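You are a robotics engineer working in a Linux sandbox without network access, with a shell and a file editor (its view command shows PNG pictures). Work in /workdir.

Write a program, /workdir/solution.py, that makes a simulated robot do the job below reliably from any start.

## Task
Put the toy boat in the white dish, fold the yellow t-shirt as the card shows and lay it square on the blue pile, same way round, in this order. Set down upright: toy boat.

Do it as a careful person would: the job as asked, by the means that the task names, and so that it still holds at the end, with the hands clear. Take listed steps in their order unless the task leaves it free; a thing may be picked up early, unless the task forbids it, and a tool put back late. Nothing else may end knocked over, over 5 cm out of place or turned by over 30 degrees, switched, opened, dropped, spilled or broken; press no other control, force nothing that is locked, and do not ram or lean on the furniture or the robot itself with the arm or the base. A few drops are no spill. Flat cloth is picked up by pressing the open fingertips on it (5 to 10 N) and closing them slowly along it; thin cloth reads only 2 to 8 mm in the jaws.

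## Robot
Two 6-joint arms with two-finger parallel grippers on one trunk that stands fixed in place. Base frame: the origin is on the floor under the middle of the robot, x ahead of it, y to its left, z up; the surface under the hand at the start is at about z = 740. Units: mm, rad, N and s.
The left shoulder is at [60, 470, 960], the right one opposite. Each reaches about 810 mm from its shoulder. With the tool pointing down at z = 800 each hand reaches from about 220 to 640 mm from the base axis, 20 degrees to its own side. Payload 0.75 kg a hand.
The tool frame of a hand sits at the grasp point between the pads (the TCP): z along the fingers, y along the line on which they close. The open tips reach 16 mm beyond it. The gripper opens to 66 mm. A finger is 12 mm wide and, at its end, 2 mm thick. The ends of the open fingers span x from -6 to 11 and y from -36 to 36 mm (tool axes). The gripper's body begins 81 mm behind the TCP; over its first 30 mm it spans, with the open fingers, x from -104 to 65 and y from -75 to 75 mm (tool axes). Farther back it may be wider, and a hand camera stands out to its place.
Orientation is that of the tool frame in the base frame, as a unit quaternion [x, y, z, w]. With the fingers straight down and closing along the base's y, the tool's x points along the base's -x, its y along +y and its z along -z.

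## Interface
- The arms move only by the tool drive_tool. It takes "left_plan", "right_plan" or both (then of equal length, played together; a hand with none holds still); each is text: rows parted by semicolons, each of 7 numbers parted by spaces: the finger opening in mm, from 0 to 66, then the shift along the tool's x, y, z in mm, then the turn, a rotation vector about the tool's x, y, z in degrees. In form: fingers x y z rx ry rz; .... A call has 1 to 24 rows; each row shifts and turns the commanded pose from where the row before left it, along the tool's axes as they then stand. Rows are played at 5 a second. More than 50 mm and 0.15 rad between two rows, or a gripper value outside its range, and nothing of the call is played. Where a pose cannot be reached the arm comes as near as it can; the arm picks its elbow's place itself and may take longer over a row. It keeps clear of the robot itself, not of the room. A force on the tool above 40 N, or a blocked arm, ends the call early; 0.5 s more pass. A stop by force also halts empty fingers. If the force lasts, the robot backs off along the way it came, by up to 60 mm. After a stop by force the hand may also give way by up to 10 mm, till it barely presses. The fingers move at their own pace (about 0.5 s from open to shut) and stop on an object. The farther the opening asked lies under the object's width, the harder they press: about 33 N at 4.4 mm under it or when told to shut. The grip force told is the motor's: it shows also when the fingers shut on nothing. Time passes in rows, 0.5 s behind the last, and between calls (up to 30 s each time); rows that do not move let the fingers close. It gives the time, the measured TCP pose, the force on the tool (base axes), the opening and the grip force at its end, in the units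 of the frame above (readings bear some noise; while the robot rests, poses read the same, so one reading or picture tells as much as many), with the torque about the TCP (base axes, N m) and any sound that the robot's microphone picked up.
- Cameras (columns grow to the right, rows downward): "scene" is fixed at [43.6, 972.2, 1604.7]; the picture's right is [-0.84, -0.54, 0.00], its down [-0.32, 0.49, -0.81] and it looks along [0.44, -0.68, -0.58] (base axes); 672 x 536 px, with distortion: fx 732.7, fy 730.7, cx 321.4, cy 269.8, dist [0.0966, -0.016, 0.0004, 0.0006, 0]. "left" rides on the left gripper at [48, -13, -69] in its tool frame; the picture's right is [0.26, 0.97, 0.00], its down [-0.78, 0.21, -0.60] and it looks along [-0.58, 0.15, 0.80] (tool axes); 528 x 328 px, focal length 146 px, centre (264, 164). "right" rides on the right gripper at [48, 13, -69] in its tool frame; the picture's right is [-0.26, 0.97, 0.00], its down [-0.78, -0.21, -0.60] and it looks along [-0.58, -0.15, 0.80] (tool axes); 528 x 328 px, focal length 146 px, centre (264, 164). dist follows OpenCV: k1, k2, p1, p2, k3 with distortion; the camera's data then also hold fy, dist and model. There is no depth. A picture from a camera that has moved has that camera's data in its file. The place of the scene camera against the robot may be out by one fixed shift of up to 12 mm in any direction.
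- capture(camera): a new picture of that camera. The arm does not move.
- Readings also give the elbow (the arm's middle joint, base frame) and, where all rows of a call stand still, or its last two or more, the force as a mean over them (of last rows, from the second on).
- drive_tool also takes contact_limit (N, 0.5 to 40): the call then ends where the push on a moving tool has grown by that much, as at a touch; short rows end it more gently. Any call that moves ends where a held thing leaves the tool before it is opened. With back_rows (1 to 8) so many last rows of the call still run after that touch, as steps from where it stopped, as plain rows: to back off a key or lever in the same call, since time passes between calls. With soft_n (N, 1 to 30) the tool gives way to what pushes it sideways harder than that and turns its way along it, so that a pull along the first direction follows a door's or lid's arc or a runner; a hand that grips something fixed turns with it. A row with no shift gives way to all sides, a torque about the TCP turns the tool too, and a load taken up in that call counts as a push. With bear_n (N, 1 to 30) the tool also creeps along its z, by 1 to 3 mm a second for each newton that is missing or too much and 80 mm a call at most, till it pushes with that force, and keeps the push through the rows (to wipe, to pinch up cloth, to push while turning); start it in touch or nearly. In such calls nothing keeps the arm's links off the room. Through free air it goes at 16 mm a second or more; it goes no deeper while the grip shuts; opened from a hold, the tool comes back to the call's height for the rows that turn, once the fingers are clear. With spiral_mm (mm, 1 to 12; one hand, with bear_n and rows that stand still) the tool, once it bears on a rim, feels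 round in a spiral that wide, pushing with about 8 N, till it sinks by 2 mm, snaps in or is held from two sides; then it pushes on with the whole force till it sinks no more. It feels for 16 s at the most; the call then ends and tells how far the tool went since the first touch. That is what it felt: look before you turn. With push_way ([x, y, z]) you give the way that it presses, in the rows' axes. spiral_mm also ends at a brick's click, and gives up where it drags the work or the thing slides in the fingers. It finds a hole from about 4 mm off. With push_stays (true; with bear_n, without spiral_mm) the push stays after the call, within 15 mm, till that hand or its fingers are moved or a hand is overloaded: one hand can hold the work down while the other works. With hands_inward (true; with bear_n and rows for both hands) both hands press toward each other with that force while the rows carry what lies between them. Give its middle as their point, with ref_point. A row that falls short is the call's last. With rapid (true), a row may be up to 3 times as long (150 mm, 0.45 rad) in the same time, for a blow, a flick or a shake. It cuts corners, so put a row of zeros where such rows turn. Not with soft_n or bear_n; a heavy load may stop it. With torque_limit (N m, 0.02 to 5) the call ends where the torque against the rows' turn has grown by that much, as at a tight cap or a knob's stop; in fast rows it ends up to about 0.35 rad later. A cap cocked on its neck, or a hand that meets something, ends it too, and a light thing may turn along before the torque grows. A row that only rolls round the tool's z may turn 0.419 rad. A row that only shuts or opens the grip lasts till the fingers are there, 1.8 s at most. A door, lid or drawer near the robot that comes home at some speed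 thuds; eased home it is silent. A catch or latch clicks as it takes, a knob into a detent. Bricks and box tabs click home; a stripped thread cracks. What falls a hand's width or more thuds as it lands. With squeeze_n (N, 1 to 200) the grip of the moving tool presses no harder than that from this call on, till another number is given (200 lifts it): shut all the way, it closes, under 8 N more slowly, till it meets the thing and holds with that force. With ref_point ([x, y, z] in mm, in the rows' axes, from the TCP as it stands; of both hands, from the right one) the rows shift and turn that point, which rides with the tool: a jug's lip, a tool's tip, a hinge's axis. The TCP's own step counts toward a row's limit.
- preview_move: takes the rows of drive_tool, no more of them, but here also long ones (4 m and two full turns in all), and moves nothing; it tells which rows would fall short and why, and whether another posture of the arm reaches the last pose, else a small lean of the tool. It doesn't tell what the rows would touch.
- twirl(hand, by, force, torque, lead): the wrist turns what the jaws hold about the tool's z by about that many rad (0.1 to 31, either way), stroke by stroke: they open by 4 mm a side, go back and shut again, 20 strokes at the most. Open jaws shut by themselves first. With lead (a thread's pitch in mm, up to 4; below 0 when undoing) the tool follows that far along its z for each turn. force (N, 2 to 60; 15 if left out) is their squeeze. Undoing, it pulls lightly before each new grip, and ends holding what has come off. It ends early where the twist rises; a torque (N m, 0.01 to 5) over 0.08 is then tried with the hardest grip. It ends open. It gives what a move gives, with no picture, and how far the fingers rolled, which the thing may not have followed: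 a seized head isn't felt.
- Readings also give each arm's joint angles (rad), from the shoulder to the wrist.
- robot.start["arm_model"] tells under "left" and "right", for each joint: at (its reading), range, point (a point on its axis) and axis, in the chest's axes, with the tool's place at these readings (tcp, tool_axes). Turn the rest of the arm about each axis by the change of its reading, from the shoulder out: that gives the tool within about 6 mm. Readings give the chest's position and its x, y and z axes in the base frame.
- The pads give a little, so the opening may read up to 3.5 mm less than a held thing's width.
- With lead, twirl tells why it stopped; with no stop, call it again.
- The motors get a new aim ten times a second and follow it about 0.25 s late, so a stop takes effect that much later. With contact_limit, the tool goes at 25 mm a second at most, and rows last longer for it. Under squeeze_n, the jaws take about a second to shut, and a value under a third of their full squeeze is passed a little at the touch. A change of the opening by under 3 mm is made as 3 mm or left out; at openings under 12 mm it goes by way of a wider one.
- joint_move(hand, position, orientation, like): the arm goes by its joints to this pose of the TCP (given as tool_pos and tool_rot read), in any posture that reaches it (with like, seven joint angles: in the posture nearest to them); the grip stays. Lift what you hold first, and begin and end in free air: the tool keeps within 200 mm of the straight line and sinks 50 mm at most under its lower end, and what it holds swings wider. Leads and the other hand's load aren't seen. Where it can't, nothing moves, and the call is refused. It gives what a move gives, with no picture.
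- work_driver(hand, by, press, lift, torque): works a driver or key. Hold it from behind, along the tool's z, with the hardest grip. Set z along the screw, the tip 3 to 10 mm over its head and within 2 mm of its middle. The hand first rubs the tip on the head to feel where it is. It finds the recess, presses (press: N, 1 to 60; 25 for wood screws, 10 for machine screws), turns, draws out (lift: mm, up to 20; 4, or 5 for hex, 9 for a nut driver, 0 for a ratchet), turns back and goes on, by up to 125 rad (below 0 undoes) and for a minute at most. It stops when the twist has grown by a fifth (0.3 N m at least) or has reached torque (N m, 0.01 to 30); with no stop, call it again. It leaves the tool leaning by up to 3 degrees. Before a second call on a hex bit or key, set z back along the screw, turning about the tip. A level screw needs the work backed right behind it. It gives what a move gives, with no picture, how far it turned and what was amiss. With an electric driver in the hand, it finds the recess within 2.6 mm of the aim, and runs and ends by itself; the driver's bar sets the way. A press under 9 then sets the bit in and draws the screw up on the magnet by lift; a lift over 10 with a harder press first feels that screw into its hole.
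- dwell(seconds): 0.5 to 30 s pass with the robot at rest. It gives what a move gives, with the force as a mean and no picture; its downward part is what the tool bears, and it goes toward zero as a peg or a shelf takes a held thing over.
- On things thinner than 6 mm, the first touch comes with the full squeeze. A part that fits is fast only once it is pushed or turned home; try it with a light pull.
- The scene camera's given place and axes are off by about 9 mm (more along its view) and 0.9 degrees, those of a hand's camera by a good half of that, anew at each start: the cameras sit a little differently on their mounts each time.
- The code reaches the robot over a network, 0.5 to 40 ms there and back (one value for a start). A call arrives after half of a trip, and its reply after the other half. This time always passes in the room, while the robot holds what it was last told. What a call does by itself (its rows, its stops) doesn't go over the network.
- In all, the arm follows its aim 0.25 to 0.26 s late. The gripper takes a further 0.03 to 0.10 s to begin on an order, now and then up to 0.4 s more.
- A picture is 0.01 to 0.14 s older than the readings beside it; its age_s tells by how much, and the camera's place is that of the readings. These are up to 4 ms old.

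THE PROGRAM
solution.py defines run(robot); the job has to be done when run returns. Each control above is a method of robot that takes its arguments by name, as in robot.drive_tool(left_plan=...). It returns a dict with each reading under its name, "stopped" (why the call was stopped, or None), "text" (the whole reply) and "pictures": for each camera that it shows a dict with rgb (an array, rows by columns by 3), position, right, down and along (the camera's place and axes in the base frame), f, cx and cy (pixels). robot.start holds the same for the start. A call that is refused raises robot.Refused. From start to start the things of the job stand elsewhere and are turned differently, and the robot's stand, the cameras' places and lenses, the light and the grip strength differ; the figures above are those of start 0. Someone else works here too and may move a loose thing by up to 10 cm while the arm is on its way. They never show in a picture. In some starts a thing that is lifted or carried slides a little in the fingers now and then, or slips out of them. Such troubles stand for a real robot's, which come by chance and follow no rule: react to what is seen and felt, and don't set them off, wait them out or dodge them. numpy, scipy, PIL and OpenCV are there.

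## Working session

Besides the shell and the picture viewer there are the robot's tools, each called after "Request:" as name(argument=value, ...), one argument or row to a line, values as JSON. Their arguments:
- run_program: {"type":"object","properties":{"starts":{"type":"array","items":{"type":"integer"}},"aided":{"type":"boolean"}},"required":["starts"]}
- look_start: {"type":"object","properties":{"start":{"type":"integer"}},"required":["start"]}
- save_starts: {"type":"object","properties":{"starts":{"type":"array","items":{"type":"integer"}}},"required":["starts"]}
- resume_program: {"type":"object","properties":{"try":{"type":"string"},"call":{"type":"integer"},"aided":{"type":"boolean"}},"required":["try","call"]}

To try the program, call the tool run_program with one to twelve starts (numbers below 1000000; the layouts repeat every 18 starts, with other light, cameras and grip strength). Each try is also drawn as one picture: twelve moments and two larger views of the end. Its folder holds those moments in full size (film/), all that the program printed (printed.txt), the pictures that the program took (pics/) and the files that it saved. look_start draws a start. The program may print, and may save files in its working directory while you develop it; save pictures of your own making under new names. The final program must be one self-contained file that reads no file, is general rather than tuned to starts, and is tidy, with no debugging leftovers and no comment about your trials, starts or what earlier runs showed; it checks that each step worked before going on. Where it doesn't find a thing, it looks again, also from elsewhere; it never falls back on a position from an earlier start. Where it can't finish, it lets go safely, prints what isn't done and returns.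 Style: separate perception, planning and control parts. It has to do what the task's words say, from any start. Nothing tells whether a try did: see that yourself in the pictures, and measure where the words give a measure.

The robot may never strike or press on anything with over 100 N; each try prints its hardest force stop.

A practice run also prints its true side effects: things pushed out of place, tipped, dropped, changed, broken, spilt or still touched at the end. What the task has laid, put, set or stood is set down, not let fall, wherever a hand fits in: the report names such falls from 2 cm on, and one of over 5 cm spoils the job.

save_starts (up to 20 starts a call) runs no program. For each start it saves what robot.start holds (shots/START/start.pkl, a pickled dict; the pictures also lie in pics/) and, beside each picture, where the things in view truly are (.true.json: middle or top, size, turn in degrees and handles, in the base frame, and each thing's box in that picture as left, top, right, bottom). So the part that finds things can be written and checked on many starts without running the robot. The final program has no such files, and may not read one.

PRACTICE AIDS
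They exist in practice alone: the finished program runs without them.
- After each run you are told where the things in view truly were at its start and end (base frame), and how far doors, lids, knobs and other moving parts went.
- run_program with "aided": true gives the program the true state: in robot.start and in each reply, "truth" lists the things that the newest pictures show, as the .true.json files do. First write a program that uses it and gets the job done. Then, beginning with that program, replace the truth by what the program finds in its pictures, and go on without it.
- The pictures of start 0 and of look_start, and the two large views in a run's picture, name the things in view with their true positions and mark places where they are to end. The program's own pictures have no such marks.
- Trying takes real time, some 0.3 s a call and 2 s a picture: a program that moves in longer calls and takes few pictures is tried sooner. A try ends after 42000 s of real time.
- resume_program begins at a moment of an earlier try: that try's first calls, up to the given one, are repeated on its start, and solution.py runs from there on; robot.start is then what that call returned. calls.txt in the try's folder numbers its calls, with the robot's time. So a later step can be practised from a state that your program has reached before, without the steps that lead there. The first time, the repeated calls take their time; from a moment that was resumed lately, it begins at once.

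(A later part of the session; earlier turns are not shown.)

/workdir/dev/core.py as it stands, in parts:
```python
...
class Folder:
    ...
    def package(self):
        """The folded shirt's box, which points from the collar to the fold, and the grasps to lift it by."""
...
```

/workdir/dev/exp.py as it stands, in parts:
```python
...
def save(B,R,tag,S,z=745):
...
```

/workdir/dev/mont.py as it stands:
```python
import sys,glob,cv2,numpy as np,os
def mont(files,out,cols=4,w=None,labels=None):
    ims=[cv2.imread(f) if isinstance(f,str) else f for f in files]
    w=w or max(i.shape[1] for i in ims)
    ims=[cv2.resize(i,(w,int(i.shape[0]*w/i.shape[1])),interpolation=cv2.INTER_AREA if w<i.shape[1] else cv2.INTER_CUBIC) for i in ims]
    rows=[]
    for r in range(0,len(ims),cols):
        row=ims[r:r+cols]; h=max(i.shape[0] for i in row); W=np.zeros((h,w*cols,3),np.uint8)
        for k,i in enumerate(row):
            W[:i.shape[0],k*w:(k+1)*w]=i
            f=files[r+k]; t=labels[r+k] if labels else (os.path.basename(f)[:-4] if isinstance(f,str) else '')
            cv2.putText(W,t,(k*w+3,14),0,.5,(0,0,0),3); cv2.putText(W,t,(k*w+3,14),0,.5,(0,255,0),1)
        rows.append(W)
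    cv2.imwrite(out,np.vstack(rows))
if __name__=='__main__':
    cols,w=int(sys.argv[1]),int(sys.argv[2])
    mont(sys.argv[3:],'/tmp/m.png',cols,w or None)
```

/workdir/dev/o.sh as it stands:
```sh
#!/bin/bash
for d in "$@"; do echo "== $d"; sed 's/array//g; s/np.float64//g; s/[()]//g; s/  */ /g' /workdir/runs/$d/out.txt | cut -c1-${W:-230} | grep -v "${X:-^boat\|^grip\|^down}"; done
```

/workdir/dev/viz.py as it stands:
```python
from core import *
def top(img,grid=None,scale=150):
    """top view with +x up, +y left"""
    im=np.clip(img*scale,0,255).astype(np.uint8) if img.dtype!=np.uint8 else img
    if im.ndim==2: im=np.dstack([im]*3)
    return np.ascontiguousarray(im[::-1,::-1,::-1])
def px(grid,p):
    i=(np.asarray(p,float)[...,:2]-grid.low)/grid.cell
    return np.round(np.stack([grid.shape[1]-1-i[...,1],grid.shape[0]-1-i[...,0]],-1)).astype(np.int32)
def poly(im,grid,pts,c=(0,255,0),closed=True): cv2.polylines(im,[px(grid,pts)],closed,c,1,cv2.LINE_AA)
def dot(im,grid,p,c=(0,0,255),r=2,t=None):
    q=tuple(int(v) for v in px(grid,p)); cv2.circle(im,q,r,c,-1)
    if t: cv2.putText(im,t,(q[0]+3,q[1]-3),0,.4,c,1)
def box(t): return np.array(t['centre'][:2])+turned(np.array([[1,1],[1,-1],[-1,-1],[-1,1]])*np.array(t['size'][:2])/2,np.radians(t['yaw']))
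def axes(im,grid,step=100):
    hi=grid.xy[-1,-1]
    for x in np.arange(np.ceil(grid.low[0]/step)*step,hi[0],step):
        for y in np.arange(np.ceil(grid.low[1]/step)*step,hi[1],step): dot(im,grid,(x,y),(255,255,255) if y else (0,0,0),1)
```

```bash
cd /workdir/dev; W=250 ./o.sh 042_start183 | sed -n '/08fold\|06fold\|04fold/,$p' | tail -52; ls ../runs/042_start183/*.png; for s in 169 170 171 173 175 176 179 184 185 220; do W=250 ./o.sh 042_start$s | grep "^==\|^drawn\|^package\|size\|fold held" | grep -v "surveyed\|end {"; done
```

```text
[149 t=163.1 r=899] 06fold [[534.0, -24.0, 748.0], [674.0, -280.0, 742.0], [432.0, -461.0, 746.0], [208.0, -108.0, 747.0]] [252.0, -356.0, 742.0] 773.0
strip Framecentre=[ 231.3, -363.5], yaw=0.520179570736968 [40. 95.] 4 -30
 shut 1.6 'right', 2.8, 33.0, [ 246.4, -110. , 740. ], [-2.4, -0.8, 5. ], 180, 17 'left', 2.5, 8.5, [513.3, -32.7, 740. ], [ 1.9, -8.4, 5.8], -30, 31 
turn in {'right': [135.3, 214.7], 'left': [413.1, 140.2]} {'right': [133.3, 18.8], [-0., -0.], 'left': [411.1, 33.3], [0., 0.]}
frame [ 211.4 -228.7] 30.0 0.97 40:72/151 80:75/214 120:71/237 160:72/206 200:73/157 240:79/156 280:85/157 320:86/157 360:86/159 400:86/157
[166 t=192.2 r=1163] 07fold [[577.0, 8.0, 749.0], [653.0, -146.0, 742.0], [439.0, -364.0, 751.0], [302.0, -173.0, 785.0]] [232.0, -225.0, 742.0] 791.0
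 shut 1.6 'right', 3.9, 13.4, [ 614.1, -163.5, 740. ], [1.3, 1.9, 3.6], 30, 14 
turn in {'right': [ 385. , -144.8]} {'right': [383. , -30.6], [ 0., -0.]}
frame [ 228.3 -241.5] 31.2 0.94 40:84/112 80:88/148 120:83/173 160:82/182 200:82/132 240:85/77 280:89/76 320:88/75 360:85/74 400:82/77
[180 t=210.4 r=1333] 08fold [[594.0, -1.0, 749.0], [598.0, -84.0, 762.0], [460.0, -308.0, 751.0], [312.0, -172.0, 785.0]] [242.0, -224.0, 742.0] 790.0
 shut 2.1 'right', 3.1, 21.0, [ 448., -308., 740.], [-0.5, 2.5, 2.9], 31, 0 
turn in {'right': [ 153.4, -170.7]} {'right': [131.4, -18.3], [ 0., -0.]}
frame [ 223.8 -230.1] 29.9 0.88 40:76/103 80:77/97 120:73/92 160:73/88 200:74/87 240:78/85 280:84/84 320:83/82 360:82/78 400:80/80
[194 t=228.3 r=1512] 09fold [[594.0, -1.0, 749.0], [593.0, -91.0, 761.0], [357.0, -181.0, 762.0], [306.0, -168.0, 781.0]] [243.0, -224.0, 742.0] 788.0
hem [416.2 56.9] [413.1 -69.1]
 shut 1.8 'left', 2.0, 31.2, [516.6, 12.9, 740. ], [-3.9, -7. , 7. ], -26, 38 'right', 2.0, 13.1, [612.4, -89.6, 740. ], [-7.7, 3.9, 10.2], 56, 28 
[208 t=246.5 r=1706] 10drawn [[543.0, -30.0, 750.0], [550.0, -126.0, 753.0], [358.0, -185.0, 762.0], [308.0, -171.0, 781.0]] [245.0, -226.0, 742.0] 788.0
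hem [354.8 47.5] [355.5 -78.5]
 shut 1.7 'left', 2.5, 15.0, [500.2, -5.5, 740. ], [ -6.8, -12.6, 7.5], -41, 41 'right', 1.7, 33.1, [ 569.6, -123.1, 740. ], [-5.9, 1.1, 7.8], 56, 10 
[216 t=259.9 r=1900] hemdown [[297.0, -161.0, 789.0], [353.0, -261.0, 788.0], [350.0, -186.0, 761.0], [297.0, -194.0, 771.0]] [241.0, -233.0, 742.0] [ 251.2 -139.2 777.1] [ 349.8 -243.2 788.1] [2.2, 1.7]
drawn 36.00000000000001 {'left': 61.33926153135985, 'right': 57.60760868215755} ends [76.4 56.3] [103.3 -68.7]
package Boxcentre=[ 324.2, -181.6], yaw=0.6488729820616355, size=[232.7, 180.7] 7.3 [[199.7, 64.6], [209.1, -56.5]]
[225 t=268.9 r=1945] 12package [[289.0, -152.0, 788.0], [347.0, -263.0, 786.0], [351.0, -187.0, 761.0], [297.0, -193.0, 772.0]] [241.0, -234.0, 742.0] 799.0
pile Boxcentre=[308.8, 256.6], yaw=-0.04668219923322743, size=[218. , 180.2] [320.0, 261.0, 771.0] -92.0
 shut 2.1 'left', 2.2, 33.1, [359.6, -67.8, 740. ], [8.1, 1.2, 4.8], -53, 34 'right', 8.7, 32.7, [ 435.4, -177.6, 740. ], [1.7, 1.3, 7.5], 127, 14 
fold held {'left': 2.2, 'right': 8.7}
 shut 2.2 'left', 4.2, 33.6, [361.2, -78.2, 740. ], [-4.3, -5.5, 7.4], -53, 38 
fold held {'left': 4.2, 'right': 8.7}
 shut 2.3 'left', 2.5, 32.7, [366.1, -93. , 740. ], [-2. , -4.3, 4.6], -53, 17 
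fold held {'left': 2.5, 'right': 8.7}
hanging {'left': 2.5, 'right': 8.7}
 true up {'right': [-8.2, 0.8, -3.8], 'left': [ 0. , 3.8, -3.5]}
 true up {'right': [-4.9, 0.2, 1.4], 'left': [ 5.1, 3. , -0.2]}
[263 t=319.7 r=3138] over [[476.0, 345.0, 911.0], [426.0, 204.0, 936.0], [429.0, 259.0, 946.0], [520.0, 277.0, 784.0]] [425.0, 271.0, 855.0] [ 472.1 306.4 1017.4] [ 457. 195.4 1034.7] [2.5, 7.8]
 lay [ 8.9 3.6 -0.5] [ 1.3 -3.5 7.3]
 lay [ 9.5 5.7 -1.7] [ 1.5 -4.3 2.6]
 lay [ 7.7 5.8 -1.9] [ 3. -2.1 -7.8]
 lay [9.2 5.2 1.5] [ 2.9 -0.6 7.2]
laid [ 0.2, 0.1, -0.6], 2.5 [ 1. , -1.6, -0.5], 7.8
[288 t=367.0 r=3542] 14pile [[371.0, 359.0, 764.0], [314.0, 198.0, 783.0], [347.0, 258.0, 789.0], [507.0, 277.0, 746.0]] [411.0, 248.0, 783.0] 833.0
 size [25.7 0.8] edges [ 0.2 30.4 0.4 -4.8] sides -20.805449 5.886526 neck False [102.9 121.6 22.5 156. inf]
[288 t=367.0 r=3543] JUDGE 1 inf its collar doesn't show in the middle
Not done: the t-shirt does not lie neatly on the pile its collar doesn't show in the middle.
Traceback most recent call last:
 File "/workdir/dev/core.py", line 2499, in run
 fold_and_stackbench, boat_job
 ~~~~~~~~~~~~~~^^^^^^^^^^^^^^^^^
 File "/workdir/dev/core.py", line 2482, in fold_and_stack
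 raise Troubleflaw
core.Trouble: its collar doesn't show in the middle
[290 t=370.8 r=3545] end {'name': 'toy boat', 'centre': [549.0, 122.0, 762.0], 'size': [60.0, 28.0, 35.0], 'yaw': 145.0, 'tilt': 0, 'foot_top_z': [745.0, 780.0]}
../runs/042_start183/film.png
../runs/042_start183/m_01tips.png
../runs/042_start183/m_03hem.png
../runs/042_start183/m_05flat.png
../runs/042_start183/m_06fold.png
../runs/042_start183/m_07fold.png
../runs/042_start183/m_08fold.png
../runs/042_start183/m_09fold.png
../runs/042_start183/m_10drawn.png
../runs/042_start183/m_12package.png
../runs/042_start183/m_14pile.png
../runs/042_start183/v_02stretch.png
../runs/042_start183/v_04hem.png
../runs/042_start183/v_11hemdown.png
../runs/042_start183/v_13over.png
== 042_start169
dish Boxcentre=[665. , 267.5], yaw=1.6057029118347832, size=[121., 96.] [664.0, 261.0, 751.0]
dish Boxcentre=[665. , 267.5], yaw=1.6057029118347832, size=[121., 96.] [664.0, 261.0, 751.0]
dish Boxcentre=[665. , 267.5], yaw=1.6057029118347832, size=[121., 96.] [664.0, 261.0, 751.0]
dish Boxcentre=[666.2, 267.5], yaw=1.6057029118347832, size=[121., 96.] [664.0, 261.0, 751.0]
drawn 0.0 {'left': 0.0, 'right': 0.0} ends [76.3 66.6] [106.5 -62.2]
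package Boxcentre=[ 353.4, -169. ], yaw=0.4130222264866005, size=[205.2, 202. ] -6.9 [[200.6, 64.2], [193.5, -79.1]]
pile Boxcentre=[390.6, 374.6], yaw=-0.2832914830591048, size=[218.7, 180.4] [396.0, 371.0, 771.0] -107.0
pile Boxcentre=[363.6, 285.2], yaw=-0.3099145156754885, size=[216.4, 177.2] [367.0, 280.0, 771.0] -109.0
fold held {'left': 7.8, 'right': 7.3}
 size [-9.8 7.4] edges [ 8.5 -6.3 -1.2 -3.6] sides -3.6309562 9.656539 neck [82.6 -8.6] [39.2 38.6 20.6 32.4 23.3]
[266 t=341.6 r=3215] JUDGE 1 0.39 it is not the size of the others
pile Boxcentre=[397.4, 377.6], yaw=-0.21009553739303213, size=[212. , 196.8] [397.0, 369.0, 771.0] -105.0
dish Boxcentre=[665. , 267.5], yaw=1.6057029118347832, size=[121., 96.] [664.0, 261.0, 751.0]
== 042_start170
dish Boxcentre=[605. , 293.8], yaw=1.53588974175501, size=[121., 96.] [600.0, 291.0, 751.0]
dish Boxcentre=[605. , 293.8], yaw=1.53588974175501, size=[121., 96.] [600.0, 291.0, 751.0]
dish Boxcentre=[605. , 293.8], yaw=1.53588974175501, size=[121., 96.] [600.0, 291.0, 751.0]
dish Boxcentre=[605. , 293.8], yaw=1.53588974175501, size=[121., 96.] [600.0, 291.0, 751.0]
drawn 0.0 {'left': 0.0, 'right': 0.0} ends [71.7 71.1] [105.6 -57.9]
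package Boxcentre=[ 353.7, -172.9], yaw=0.44060931361036093, size=[200.5, 193.1] -4.5 [[196.5, 60.7], [195.7, -82.7]]
pile Boxcentre=[394.2, 404.6], yaw=-0.15553608082166448, size=[219. , 180.5] [395.0, 403.0, 771.0] -99.0
pile Boxcentre=[367.3, 250.2], yaw=-0.19102067416100416, size=[215. , 178.3] [366.0, 248.0, 771.0] -102.0
fold held {'left': 7.7, 'right': 8.6}
 size [-6.4 4.3] edges [ 2.9 -6.5 0.8 -0.6] sides -5.568269 7.862118 neck [77. 2.9] [25.7 31.4 49. 36.9 inf]
pile Boxcentre=[390.2, 408.8], yaw=-0.16580337897383324, size=[215.1, 194.1] [389.0, 405.0, 771.0] -97.0
== 042_start171
dish Boxcentre=[590., 210.], yaw=1.0471975511965976, size=[121., 96.] [596.0, 211.0, 751.0]
dish Boxcentre=[590., 210.], yaw=1.0471975511965976, size=[121., 96.] [596.0, 211.0, 751.0]
dish Boxcentre=[590., 210.], yaw=1.0471975511965976, size=[121., 96.] [596.0, 211.0, 751.0]
drawn 24.000000000000018 {'left': 0.0, 'right': 0.0} ends [85.6 86.7] [124.8 -44.9]
package Boxcentre=[ 359.3, -152.7], yaw=0.44759435667835773, size=[198.9, 210.2] -5.2 [[198.2, 75.7], [189.3, -79.1]]
pile Boxcentre=[343. , 305.7], yaw=0.004223502763530397, size=[218. , 179.6] [354.0, 308.0, 771.0] -90.0
pile Boxcentre=[340.3, 245.4], yaw=-0.012915159938290604, size=[215.4, 177.7] [351.0, 246.0, 771.0] -92.0
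fold held {'left': 7.4, 'right': 9.0}
 size [-1.6 22.9] edges [ 9.9 -10.2 12.7 8.3] sides 5.4169955 14.480765 neck [ 80.6 -22.6] [91.6 57.9 31.9 25.6 74. ]
 size [-6.7 26.7] edges [ 20.6 -13.4 5.8 6.4] sides 2.8018415 22.894012 neck [86.1 -0.5] [106.8 91.6 32.6 33.3 16.1]
[313 t=410.7 r=3827] JUDGE 1 1.07 it is not the size of the others
pile Boxcentre=[335.4, 313. ], yaw=0.13459199033088406, size=[215.4, 218.3] [352.0, 307.0, 771.0] -88.0
Not done: the t-shirt does not lie neatly on the pile it is not the size of the others.
core.Trouble: it is not the size of the others
== 042_start173
dish Boxcentre=[566.2, 130. ], yaw=2.0943951023931953, size=[121., 96.] [570.0, 132.0, 751.0]
dish Boxcentre=[591.2, 141.2], yaw=2.1642082724729685, size=[121., 96.] [596.0, 143.0, 751.0]
dish Boxcentre=[592.5, 141.2], yaw=2.1642082724729685, size=[121., 96.] [596.0, 143.0, 751.0]
dish Boxcentre=[591.2, 141.2], yaw=2.1642082724729685, size=[121., 96.] [595.0, 143.0, 751.0]
dish Boxcentre=[591.2, 141.2], yaw=2.1642082724729685, size=[121., 96.] [595.0, 143.0, 751.0]
drawn 12.000000000000027 {'left': 0.0, 'right': 0.0} ends [86.6 69.5] [107.4 -58.3]
package Boxcentre=[ 332.6, -177.5], yaw=0.4715981450668939, size=[197.3, 193.9] -4.2 [[191.3, 63.3], [191.6, -77.2]]
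pile Boxcentre=[337.4, 304.1], yaw=-0.0017793140571772683, size=[218.5, 179.8] [347.0, 306.0, 771.0] -90.0
pile Boxcentre=[338.8, 248. ], yaw=-0.02615804517934462, size=[216., 177.] [347.0, 249.0, 771.0] -92.0
fold held {'left': 8.9, 'right': 8.4}
 size [-13.6 -1.4] edges [ 1.3 -18.4 -2.7 4.8] sides -8.309395 2.8207753 neck [76.1 11.2] [54.3 73.6 6.7 37. 41.7]
pile Boxcentre=[332.6, 307.8], yaw=0.038639100083409636, size=[210.7, 187.8] [348.0, 307.0, 771.0] -88.0
dish Boxcentre=[591.2, 141.2], yaw=2.1642082724729685, size=[121., 96.] [595.0, 143.0, 751.0]
== 042_start175
dish Boxcentre=[631.2, 188.8], yaw=1.53588974175501, size=[121., 96.] [626.0, 190.0, 751.0]
dish Boxcentre=[631.2, 188.8], yaw=1.53588974175501, size=[121., 96.] [626.0, 190.0, 751.0]
dish Boxcentre=[631.2, 188.8], yaw=1.53588974175501, size=[121., 96.] [626.0, 190.0, 751.0]
dish Boxcentre=[631.2, 188.8], yaw=1.53588974175501, size=[121., 96.] [626.0, 190.0, 751.0]
drawn 0.0 {'left': 0.0, 'right': 0.0} ends [78.8 69.2] [109.2 -60.6]
package Boxcentre=[ 344.1, -175.3], yaw=0.4273161376207821, size=[202.8, 202.8] -3.6 [[202. , 73.4], [194.3, -79.2]]
pile Boxcentre=[346.6, 279. ], yaw=-0.12256827826802602, size=[217.6, 178.3] [347.0, 278.0, 771.0] -97.0
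pile Boxcentre=[343.8, 267.8], yaw=-0.14761044493589, size=[216. , 177.2] [343.0, 267.0, 771.0] -99.0
fold held {'left': 8.3, 'right': 7.8}
 size [-2.2 15.4] edges [ 6.5 -0.2 8.8 -2.2] sides 2.9020474 11.058092 neck [85.8 -3.1] [61.7 44.2 25.6 28.7 26.5]
[259 t=330.7 r=3195] JUDGE 1 0.62 it is not the size of the others
dish Boxcentre=[631.2, 188.8], yaw=1.53588974175501, size=[121., 96.] [626.0, 190.0, 751.0]
== 042_start176
dish Boxcentre=[611.2, 82.5], yaw=1.117010721276371, size=[121., 96.] [614.0, 88.0, 751.0]
dish Boxcentre=[621.2, 110. ], yaw=1.0471975511965976, size=[121., 96.] [625.0, 114.0, 751.0]
dish Boxcentre=[621.2, 110. ], yaw=1.0471975511965976, size=[121., 96.] [625.0, 114.0, 751.0]
dish Boxcentre=[621.2, 108.8], yaw=1.117010721276371, size=[121., 96.] [625.0, 114.0, 751.0]
dish Boxcentre=[621.2, 110. ], yaw=1.117010721276371, size=[121., 96.] [625.0, 114.0, 751.0]
drawn 47.99999999999999 {'left': 76.70315852387364, 'right': 73.0945243313837} ends [83.9 62.1] [ 93. -62.6]
package Boxcentre=[ 331.1, -202.1], yaw=0.6043702697506115, size=[215.6, 198.5] 4.9 [[182.8, 73.1], [182.9, -72.4]]
pile Boxcentre=[383.5, 155.8], yaw=-0.015267768736517416, size=[217.8, 177.3] [392.0, 160.0, 771.0] -91.0
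fold held {'left': 7.3, 'right': 7.5}
 size [-6.3 4.6] edges [-3.4 0.5 7.3 -7.5] sides -11.381352 10.52015 neck [86.5 -3.3] [25.3 42.1 50.9 33.2 41.2]
dish Boxcentre=[621.2, 110. ], yaw=1.0471975511965976, size=[121., 96.] [625.0, 114.0, 751.0]
== 042_start179
dish Boxcentre=[592.5, 237.5], yaw=2.0943951023931953, size=[121., 96.] [590.0, 237.0, 751.0]
dish Boxcentre=[591.2, 237.5], yaw=2.0943951023931953, size=[121., 96.] [590.0, 237.0, 751.0]
dish Boxcentre=[592.5, 237.5], yaw=2.0943951023931953, size=[121., 96.] [590.0, 237.0, 751.0]
dish Boxcentre=[591.2, 237.5], yaw=2.0943951023931953, size=[121., 96.] [590.0, 237.0, 751.0]
drawn 0.0 {'left': 0.0, 'right': 0.0} ends [75.6 71.7] [105.4 -62. ]
package Boxcentre=[ 339.5, -168.2], yaw=0.42431055698264325, size=[203.6, 189.5] -2.6 [[199.3, 61.5], [188.8, -77. ]]
pile Boxcentre=[349.5, 301.7], yaw=0.1327582669309128, size=[219.8, 180.3] [352.0, 302.0, 771.0] -82.0
pile Boxcentre=[361.7, 201.4], yaw=0.10075351473486391, size=[215.7, 177.8] [363.0, 201.0, 771.0] -85.0
fold held {'left': 7.0, 'right': 7.5}
 size [-2.4 6. ] edges [ 3.5 -0.4 2.5 -2. ] sides -4.7162604 5.8359284 neck [83.7 -0.9] [23.8 23.3 6.7 39. 0.1]
pile Boxcentre=[353.7, 303.9], yaw=0.1896544000931155, size=[219.8, 196.1] [349.0, 302.0, 771.0] -80.0
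dish Boxcentre=[591.2, 237.5], yaw=2.0943951023931953, size=[121., 96.] [590.0, 237.0, 751.0]
== 042_start184
dish Boxcentre=[646.2, -91.2], yaw=1.2566370614359172, size=[121., 96.] [644.0, -90.0, 751.0]
dish Boxcentre=[ 676.2, -102.5], yaw=1.1868238913561442, size=[121., 96.] [674.0, -101.0, 751.0]
dish Boxcentre=[ 675. , -102.5], yaw=1.1868238913561442, size=[121., 96.] [673.0, -101.0, 751.0]
dish Boxcentre=[ 675. , -102.5], yaw=1.1868238913561442, size=[121., 96.] [673.0, -101.0, 751.0]
drawn 23.99999999999999 {'left': 0.0, 'right': 0.0} ends [110.6 60.4] [107.4 -68.2]
package Boxcentre=[ 313.4, -206.2], yaw=0.4300042568845213, size=[205.1, 201.9] 0.0 [[199.8, 73.5], [211.1, -73.2]]
pile Boxcentre=[543. , 135.7], yaw=-0.7510410812866611, size=[220.5, 186.1] [550.0, 135.0, 771.0] -132.0
fold held {'left': 7.7, 'right': 8.1}
 size [-9.5 8.8] edges [ 1.7 -4.3 7.1 -5.3] sides -9.939532 7.7821336 neck [95.8 5.2] [38. 31.1 14.3 69.6 29.7]
dish Boxcentre=[ 675. , -102.5], yaw=1.1868238913561442, size=[121., 96.] [673.0, -101.0, 751.0]
== 042_start185
dish Boxcentre=[652.5, 171.2], yaw=0.9773843811168246, size=[121., 96.] [651.0, 177.0, 751.0]
dish Boxcentre=[652.5, 171.2], yaw=0.9773843811168246, size=[121., 96.] [651.0, 177.0, 751.0]
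dish Boxcentre=[652.5, 171.2], yaw=0.9773843811168246, size=[121., 96.] [651.0, 177.0, 751.0]
dish Boxcentre=[652.5, 172.5], yaw=0.9773843811168246, size=[121., 96.] [651.0, 177.0, 751.0]
drawn 11.99999999999997 {'left': 0.0, 'right': 0.0} ends [91.3 64.8] [124.6 -63.5]
package Boxcentre=[ 360.3, -152.5], yaw=0.5116603648521655, size=[200.2, 201. ] -2.2 [[191.9, 66.9], [193.8, -85.4]]
pile Boxcentre=[338.8, 311.1], yaw=-0.0377293438195767, size=[218.2, 180. ] [342.0, 315.0, 771.0] -92.0
pile Boxcentre=[334.8, 256.1], yaw=-0.05907310176094047, size=[216.8, 177.9] [337.0, 259.0, 771.0] -94.0
fold held {'left': 8.4, 'right': 8.3}
 size [-8.6 9.1] edges [-1.3 -5.1 9.7 -4.2] sides -6.94277 11.896533 neck [75. -4.6] [36.5 47.6 51.9 37.2 43.4]
pile Boxcentre=[340.3, 310.7], yaw=-0.06313679568011595, size=[213.2, 196. ] [339.0, 317.0, 771.0] -89.0
dish Boxcentre=[652.5, 171.2], yaw=0.9773843811168246, size=[121., 96.] [651.0, 177.0, 751.0]
== 042_start220
dish Boxcentre=[647.5, -91.2], yaw=1.2566370614359172, size=[121., 96.] [644.0, -90.0, 751.0]
dish Boxcentre=[ 676.2, -100. ], yaw=1.1868238913561442, size=[121., 96.] [674.0, -98.0, 751.0]
dish Boxcentre=[ 676.2, -100. ], yaw=1.1868238913561442, size=[121., 96.] [674.0, -98.0, 751.0]
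dish Boxcentre=[677.5, -98.8], yaw=1.1868238913561442, size=[121., 96.] [674.0, -98.0, 751.0]
drawn 35.99999999999999 {'left': 56.80472845667214, 'right': 57.23678988346188} ends [92.8 67.7] [102.8 -34.4]
package Boxcentre=[ 311. , -184.3], yaw=0.33357834664380137, size=[201.4, 212.8] -1.8 [[201. , 85.8], [191.4, -75.4]]
pile Boxcentre=[544.3, 136.9], yaw=-0.7650098651599124, size=[217.4, 188.7] [551.0, 139.0, 771.0] -133.0
fold held {'left': 7.0, 'right': 7.9}
 size [ 4.9 10.2] edges [ 1.1 -9.8 8.8 14.4] sides -11.619832 8.698602 neck [ 86.4 -43. ] [ 40.9 57.6 34.4 68.9 152.6]
 size [10.1 12.5] edges [ 4.1 -6.7 8.1 16.4] sides -8.812659 8.9992485 neck [ 91. -14.9] [50.1 65.7 37.4 67. 37.8]
dish Boxcentre=[677.5, -98.8], yaw=1.1868238913561442, size=[121., 96.] [674.0, -98.0, 751.0]
```

```bash
cd /workdir/dev; python3 -c "
from PIL import Image
fs=['042_start183/m_09fold.png','042_start183/m_10drawn.png','042_start183/m_12package.png','042_start183/v_11hemdown.png']
import glob
fs+= [f[8:] for f in sorted(glob.glob('../runs/042_start171/m_*fold.png'))[-1:]+glob.glob('../runs/042_start171/m_*package.png')]
ims=[Image.open('../runs/'+f).convert('RGB') for f in fs]
print([i.size for i in ims])
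W=680;H=540
M=Image.new('RGB',(W*3,H*2))
for k,i in enumerate(ims): M.paste(i,(k%3*W,k//3*H))
M.save('/tmp/m.png')
"; W=250 ./o.sh 042_start171 | sed -n '/flat/,/package/p' | cut -c1-220; cat fin.py | head -60
```

```text
[(628, 401), (628, 401), (628, 401), (672, 536), (628, 401), (628, 401)]
[116 t=122.2 r=882] 05flat [[532.0, 3.0, 749.0], [706.0, -251.0, 742.0], [467.0, -422.0, 741.0], [266.0, -124.0, 741.0]] [268.0, -330.0, 742.0] 771.0
dish Boxcentre=[590., 210.], yaw=1.0471975511965976, size=[121., 96.] [596.0, 211.0, 751.0]
frame [ 251.6 -339.1] 31.2 1.0 40:132/145 80:198/179 120:210/195 160:204/194 200:160/156 240:158/157 280:158/157 320:158/157 360:158/158 400:157/155
[124 t=129.3 r=889] 06fold [[532.0, 3.0, 749.0], [706.0, -251.0, 742.0], [467.0, -422.0, 741.0], [266.0, -124.0, 741.0]] [268.0, -330.0, 742.0] 771.0
strip Framecentre=[ 251.6, -339.1], yaw=0.5443109493832389 [ 40. 105.] 0 -3
 shut 1.8 'right', 2.9, 21.2, [266.9, -91.7, 740. ], [-0.6, -3.4, 4.7], 16, 3 'left', 2.9, 5.1, [522.5, -5.8, 740. ], [ 2.9, -9.1, 6.6], -14, 28 
turn in {'right': [140.2, 203.9], 'left': [409.2, 139.9]} {'right': [138.2, 23.5], [-0., 0.], 'left': [407.2, 33.7], [-0., 0.]}
frame [ 248.6 -222. ] 31.0 1.0 40:110/144 80:111/210 120:103/246 160:96/214 200:81/158 240:101/156 280:101/156 320:100/157 360:98/158 400:89/156
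[141 t=153.0 r=1126] 07fold [[588.0, 27.0, 756.0], [703.0, -137.0, 742.0], [467.0, -375.0, 750.0], [318.0, -112.0, 771.0]] [265.0, -217.0, 742.0] 772.0
 shut 1.5 'right', 4.8, 6.8, [ 648.8, -152.3, 740. ], [4.1, 5. , 7.1], 31, 24 
turn in {'right': [ 385. , -146.5]} {'right': [383. , -29.8], [ 0., -0.]}
frame [ 254.9 -216.2] 32.2 0.92 40:103/141 80:104/174 120:95/198 160:87/211 200:88/148 240:90/108 280:88/104 320:87/101 360:84/97 400:74/96
[155 t=170.6 r=1242] 08fold [[598.0, 24.0, 755.0], [635.0, -18.0, 757.0], [494.0, -320.0, 751.0], [327.0, -111.0, 770.0]] [274.0, -217.0, 742.0] 771.0
 shut 1.7 'right', 3.5, 20.8, [ 490., -308., 740.], [-0.7, 1.2, 2.8], 32, 0 
turn in {'right': [ 149.9, -203. ]} {'right': [127.9, -4.1], [0., 0.]}
frame [ 259. -223.8] 30.2 0.82 40:116/92 80:114/94 120:108/96 160:102/97 200:103/97 240:106/94 280:107/90 320:107/84 360:105/79 400:96/75
[169 t=189.0 r=1421] 09fold [[598.0, 24.0, 755.0], [633.0, -20.0, 757.0], [371.0, -159.0, 758.0], [327.0, -111.0, 770.0]] [274.0, -217.0, 742.0] 771.0
trim 24.191772954316264 [ 70. 105.2]
 shut 1.5 'right', 8.0, 3.5, [267.4, -97.2, 740. ], [-1.8, -1.1, 4.4], 30, 3 
turn in {'right': [ 70. , 105.2]} {'right': [68. , 61.6], [ 0., -0.]}
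frame [ 256.6 -222.7] 30.4 0.79 40:114/91 80:113/95 120:109/97 160:106/100 200:105/100 240:101/98 280:103/93 320:103/87 360:102/82 400:93/78
[183 t=209.8 r=1664] 10fold [[598.0, 24.0, 755.0], [633.0, -19.0, 757.0], [371.0, -157.0, 757.0], [341.0, -145.0, 767.0]] [272.0, -216.0, 742.0] 771.0
trim 20.045017153311292 [ 70. 101.]
 shut 1.5 'right', 6.7, 5.7, [266.6, -99.7, 740. ], [0.2, 1.3, 4.3], 30, 3 
turn in {'right': [ 70., 101.]} {'right': [68. , 63.5], [-0., -0.]}
frame [ 255.9 -225.2] 30.4 0.8 40:115/89 80:113/93 120:109/95 160:107/97 200:107/97 240:103/94 280:107/90 320:106/85 360:104/80 400:96/76
[197 t=226.0 r=1829] 11fold [[596.0, 24.0, 759.0], [631.0, -20.0, 757.0], [369.0, -157.0, 757.0], [334.0, -155.0, 767.0]] [271.0, -217.0, 742.0] 771.0
trim 22.65656681676677 [340. 94.5]
 shut 1.5 'right', 4.5, 6.1, [496. , 25.3, 740. ], [5.2, 1.3, 8.6], 30, 24 
turn in {'right': [340. , 94.5]} {'right': [338. , 53.2], [-0., 0.]}
frame [ 262.4 -216.3] 30.9 0.82 40:119/89 80:117/92 120:115/94 160:108/96 200:107/95 240:101/92 280:92/87 320:78/78 360:86/71 400:94/63
[211 t=242.6 r=2021] 12fold [[586.0, 31.0, 760.0], [623.0, 3.0, 757.0], [375.0, -146.0, 757.0], [340.0, -144.0, 767.0]] [278.0, -206.0, 742.0] 779.0
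hem [405.8 74.9] [419.8 -51.1]
 shut 1.8 'left', 7.7, 2.5, [565.3, 62. , 740. ], [-7.8, -9.1, 9.6], -40, 38 'right', 5.4, 15.3, [622.9, -65.4, 740. ], [-3.8, 1.9, 10.9], 56, 41 
[219 t=255.6 r=2231] hemdown [[293.0, -146.0, 792.0], [378.0, -146.0, 802.0], [385.0, -148.0, 752.0], [340.0, -148.0, 758.0]] [291.0, -204.0, 742.0] [283.3 -95.7 781.1] [ 395.4 -198.9 784.8] [3.2, 5.1]
drawn 24.000000000000018 {'left': 0.0, 'right': 0.0} ends [85.6 86.7] [124.8 -44.9]
package Boxcentre=[ 359.3, -152.7], yaw=0.44759435667835773, size=[198.9, 210.2] -5.2 [[198.2, 75.7], [189.3, -79.1]]
# offline views of final runs
import sys,glob,os,json,cv2,numpy as np,pickle,re
sys.path.insert(0,'/workdir/dev')
from core import *
from viz import top,axes,dot
from mont import mont
MOUNT={'left':(np.array([48,-13,-69.]),[[0.26,0.97,0],[-0.78,0.21,-0.6],[-0.58,0.15,0.8]]),'right':(np.array([48,13,-69.]),[[-0.26,0.97,0],[-0.78,-0.21,-0.6],[-0.58,-0.15,0.8]])}
def files(d): return sorted(glob.glob('/workdir/runs/'+d+'/pics/*_[lr]*.json'),key=lambda f:int(os.path.basename(f).split('_')[0]))
def num(f): return int(os.path.basename(f).split('_')[0])
def shot(f):
    j=json.load(open(f)); h='left' if 'left' in f else 'right'; j={k:np.array(v) if isinstance(v,list) else v for k,v in j.items()}
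    j['rgb']=cv2.imread(f[:-5]+'.png')[...,::-1].copy()
    A=Rotation.from_matrix(np.array([j[k] for k in('right','down','along')]).T).as_matrix(); M=Rotation.from_matrix(np.array(MOUNT[h][1]).T).as_matrix()
    R=A@M.T; s=Shot(h,j,Pose(j['position']-R@MOUNT[h][0],R),66); s.n=num(f); return s
class Run:
    def __init__(s,d,cache='off.pkl'):
        s.d=d; s.F=[f for f in files(d) if num(f)>0]; c=f'/workdir/runs/{d}/{cache}'
        if not os.path.exists(c):
            S=[shot(f) for f in s.F[:20]]; M=Matches(S); E,n=calibrate(M); ey=Eyes(None,S,E)
            pickle.dump((ey,find_room(S,M.points())),open(c,'wb'))
        s.eyes,s.room=pickle.load(open(c,'rb'))
        s.groups=[]
        for f in s.F[20:]:
            if s.groups and num(f)-num(s.groups[-1][-1])<=2: s.groups[-1].append(f)
            else: s.groups.append([f])
    def shots(s,g): return [s.eyes.develop(shot(f)) for f in g]
    def pile_pairs(s):
        out=[]; F=s.F[20:]; k=0
        while k<len(F)-1:
            a,b=F[k:k+2]
            if 'left' in a and 'left' in b and num(b)-num(a)<=2:
                ja,jb=json.load(open(a)),json.load(open(b))
                if ja['position'][2]>1100 and jb['position'][2]>1060 and abs(norm(np.subtract(ja['position'],jb['position']))-95)<75: out.append([a,b]); k+=1
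            k+=1
        return out
    def pile_view(s,g,cell=.8,z=PILE_TOP+16):
        S=s.shots(g); m=blue_mask(S,PILE_TOP-6)|yellow_mask(S,z)&(norm(CLOTH.xy-(S[0].position+S[1].position)[:2]/2-25*direction(s.room.pile.yaw))<130); c=CLOTH.xy[largest(m)].mean(0)
        G=Grid.around(c,165,cell); im=top(mosaic(S,G,z)[0],scale=170); return im
    def table_view(s,g):
        G=Grid((120,-520),(720,420),1.5); im=top(mosaic(s.shots(g),G,750)[0],scale=170); axes(im,G); return im
def runs(no): return [os.path.basename(d) for d in sorted(glob.glob('/workdir/runs/%s_start*'%no))]
if __name__=='__main__':
    mode=sys.argv[1]; ims=[];L=[]
    if mode=='end':
        for d in runs(sys.argv[2]):
            r=Run(d); ims.append(r.pile_view(r.pile_pairs()[-1])); L.append(d)
        mont(ims,'/tmp/m.png',4,None,L)
    if mode=='pile':
        for d in sys.argv[2:]:
            r=Run(d)
            for g in r.pile_pairs():
                if CLOTH.area(yellow_mask(r.shots(g),798)&(norm(CLOTH.xy-r.shots(g)[0].position[:2]-70*direction(r.room.pile.yaw))<70))>8000: ims.append(r.pile_view(g)); L.append(d[-3:]+' %d'%num(g[0]))
        mont(ims,'/tmp/m.png',5,330,L)
    if mode=='table':
        r=Run(sys.argv[2]); a,b=int(sys.argv[3]),int(sys.argv[4])
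        for g in r.groups:
            if a<=num(g[0])<=b and any('right' in f for f in g) and len(g)>1: ims.append(r.table_view(g)[:,90:]); L.append('%d'%num(g[0]))
        mont(ims,'/tmp/m.png',4,420,L)
```

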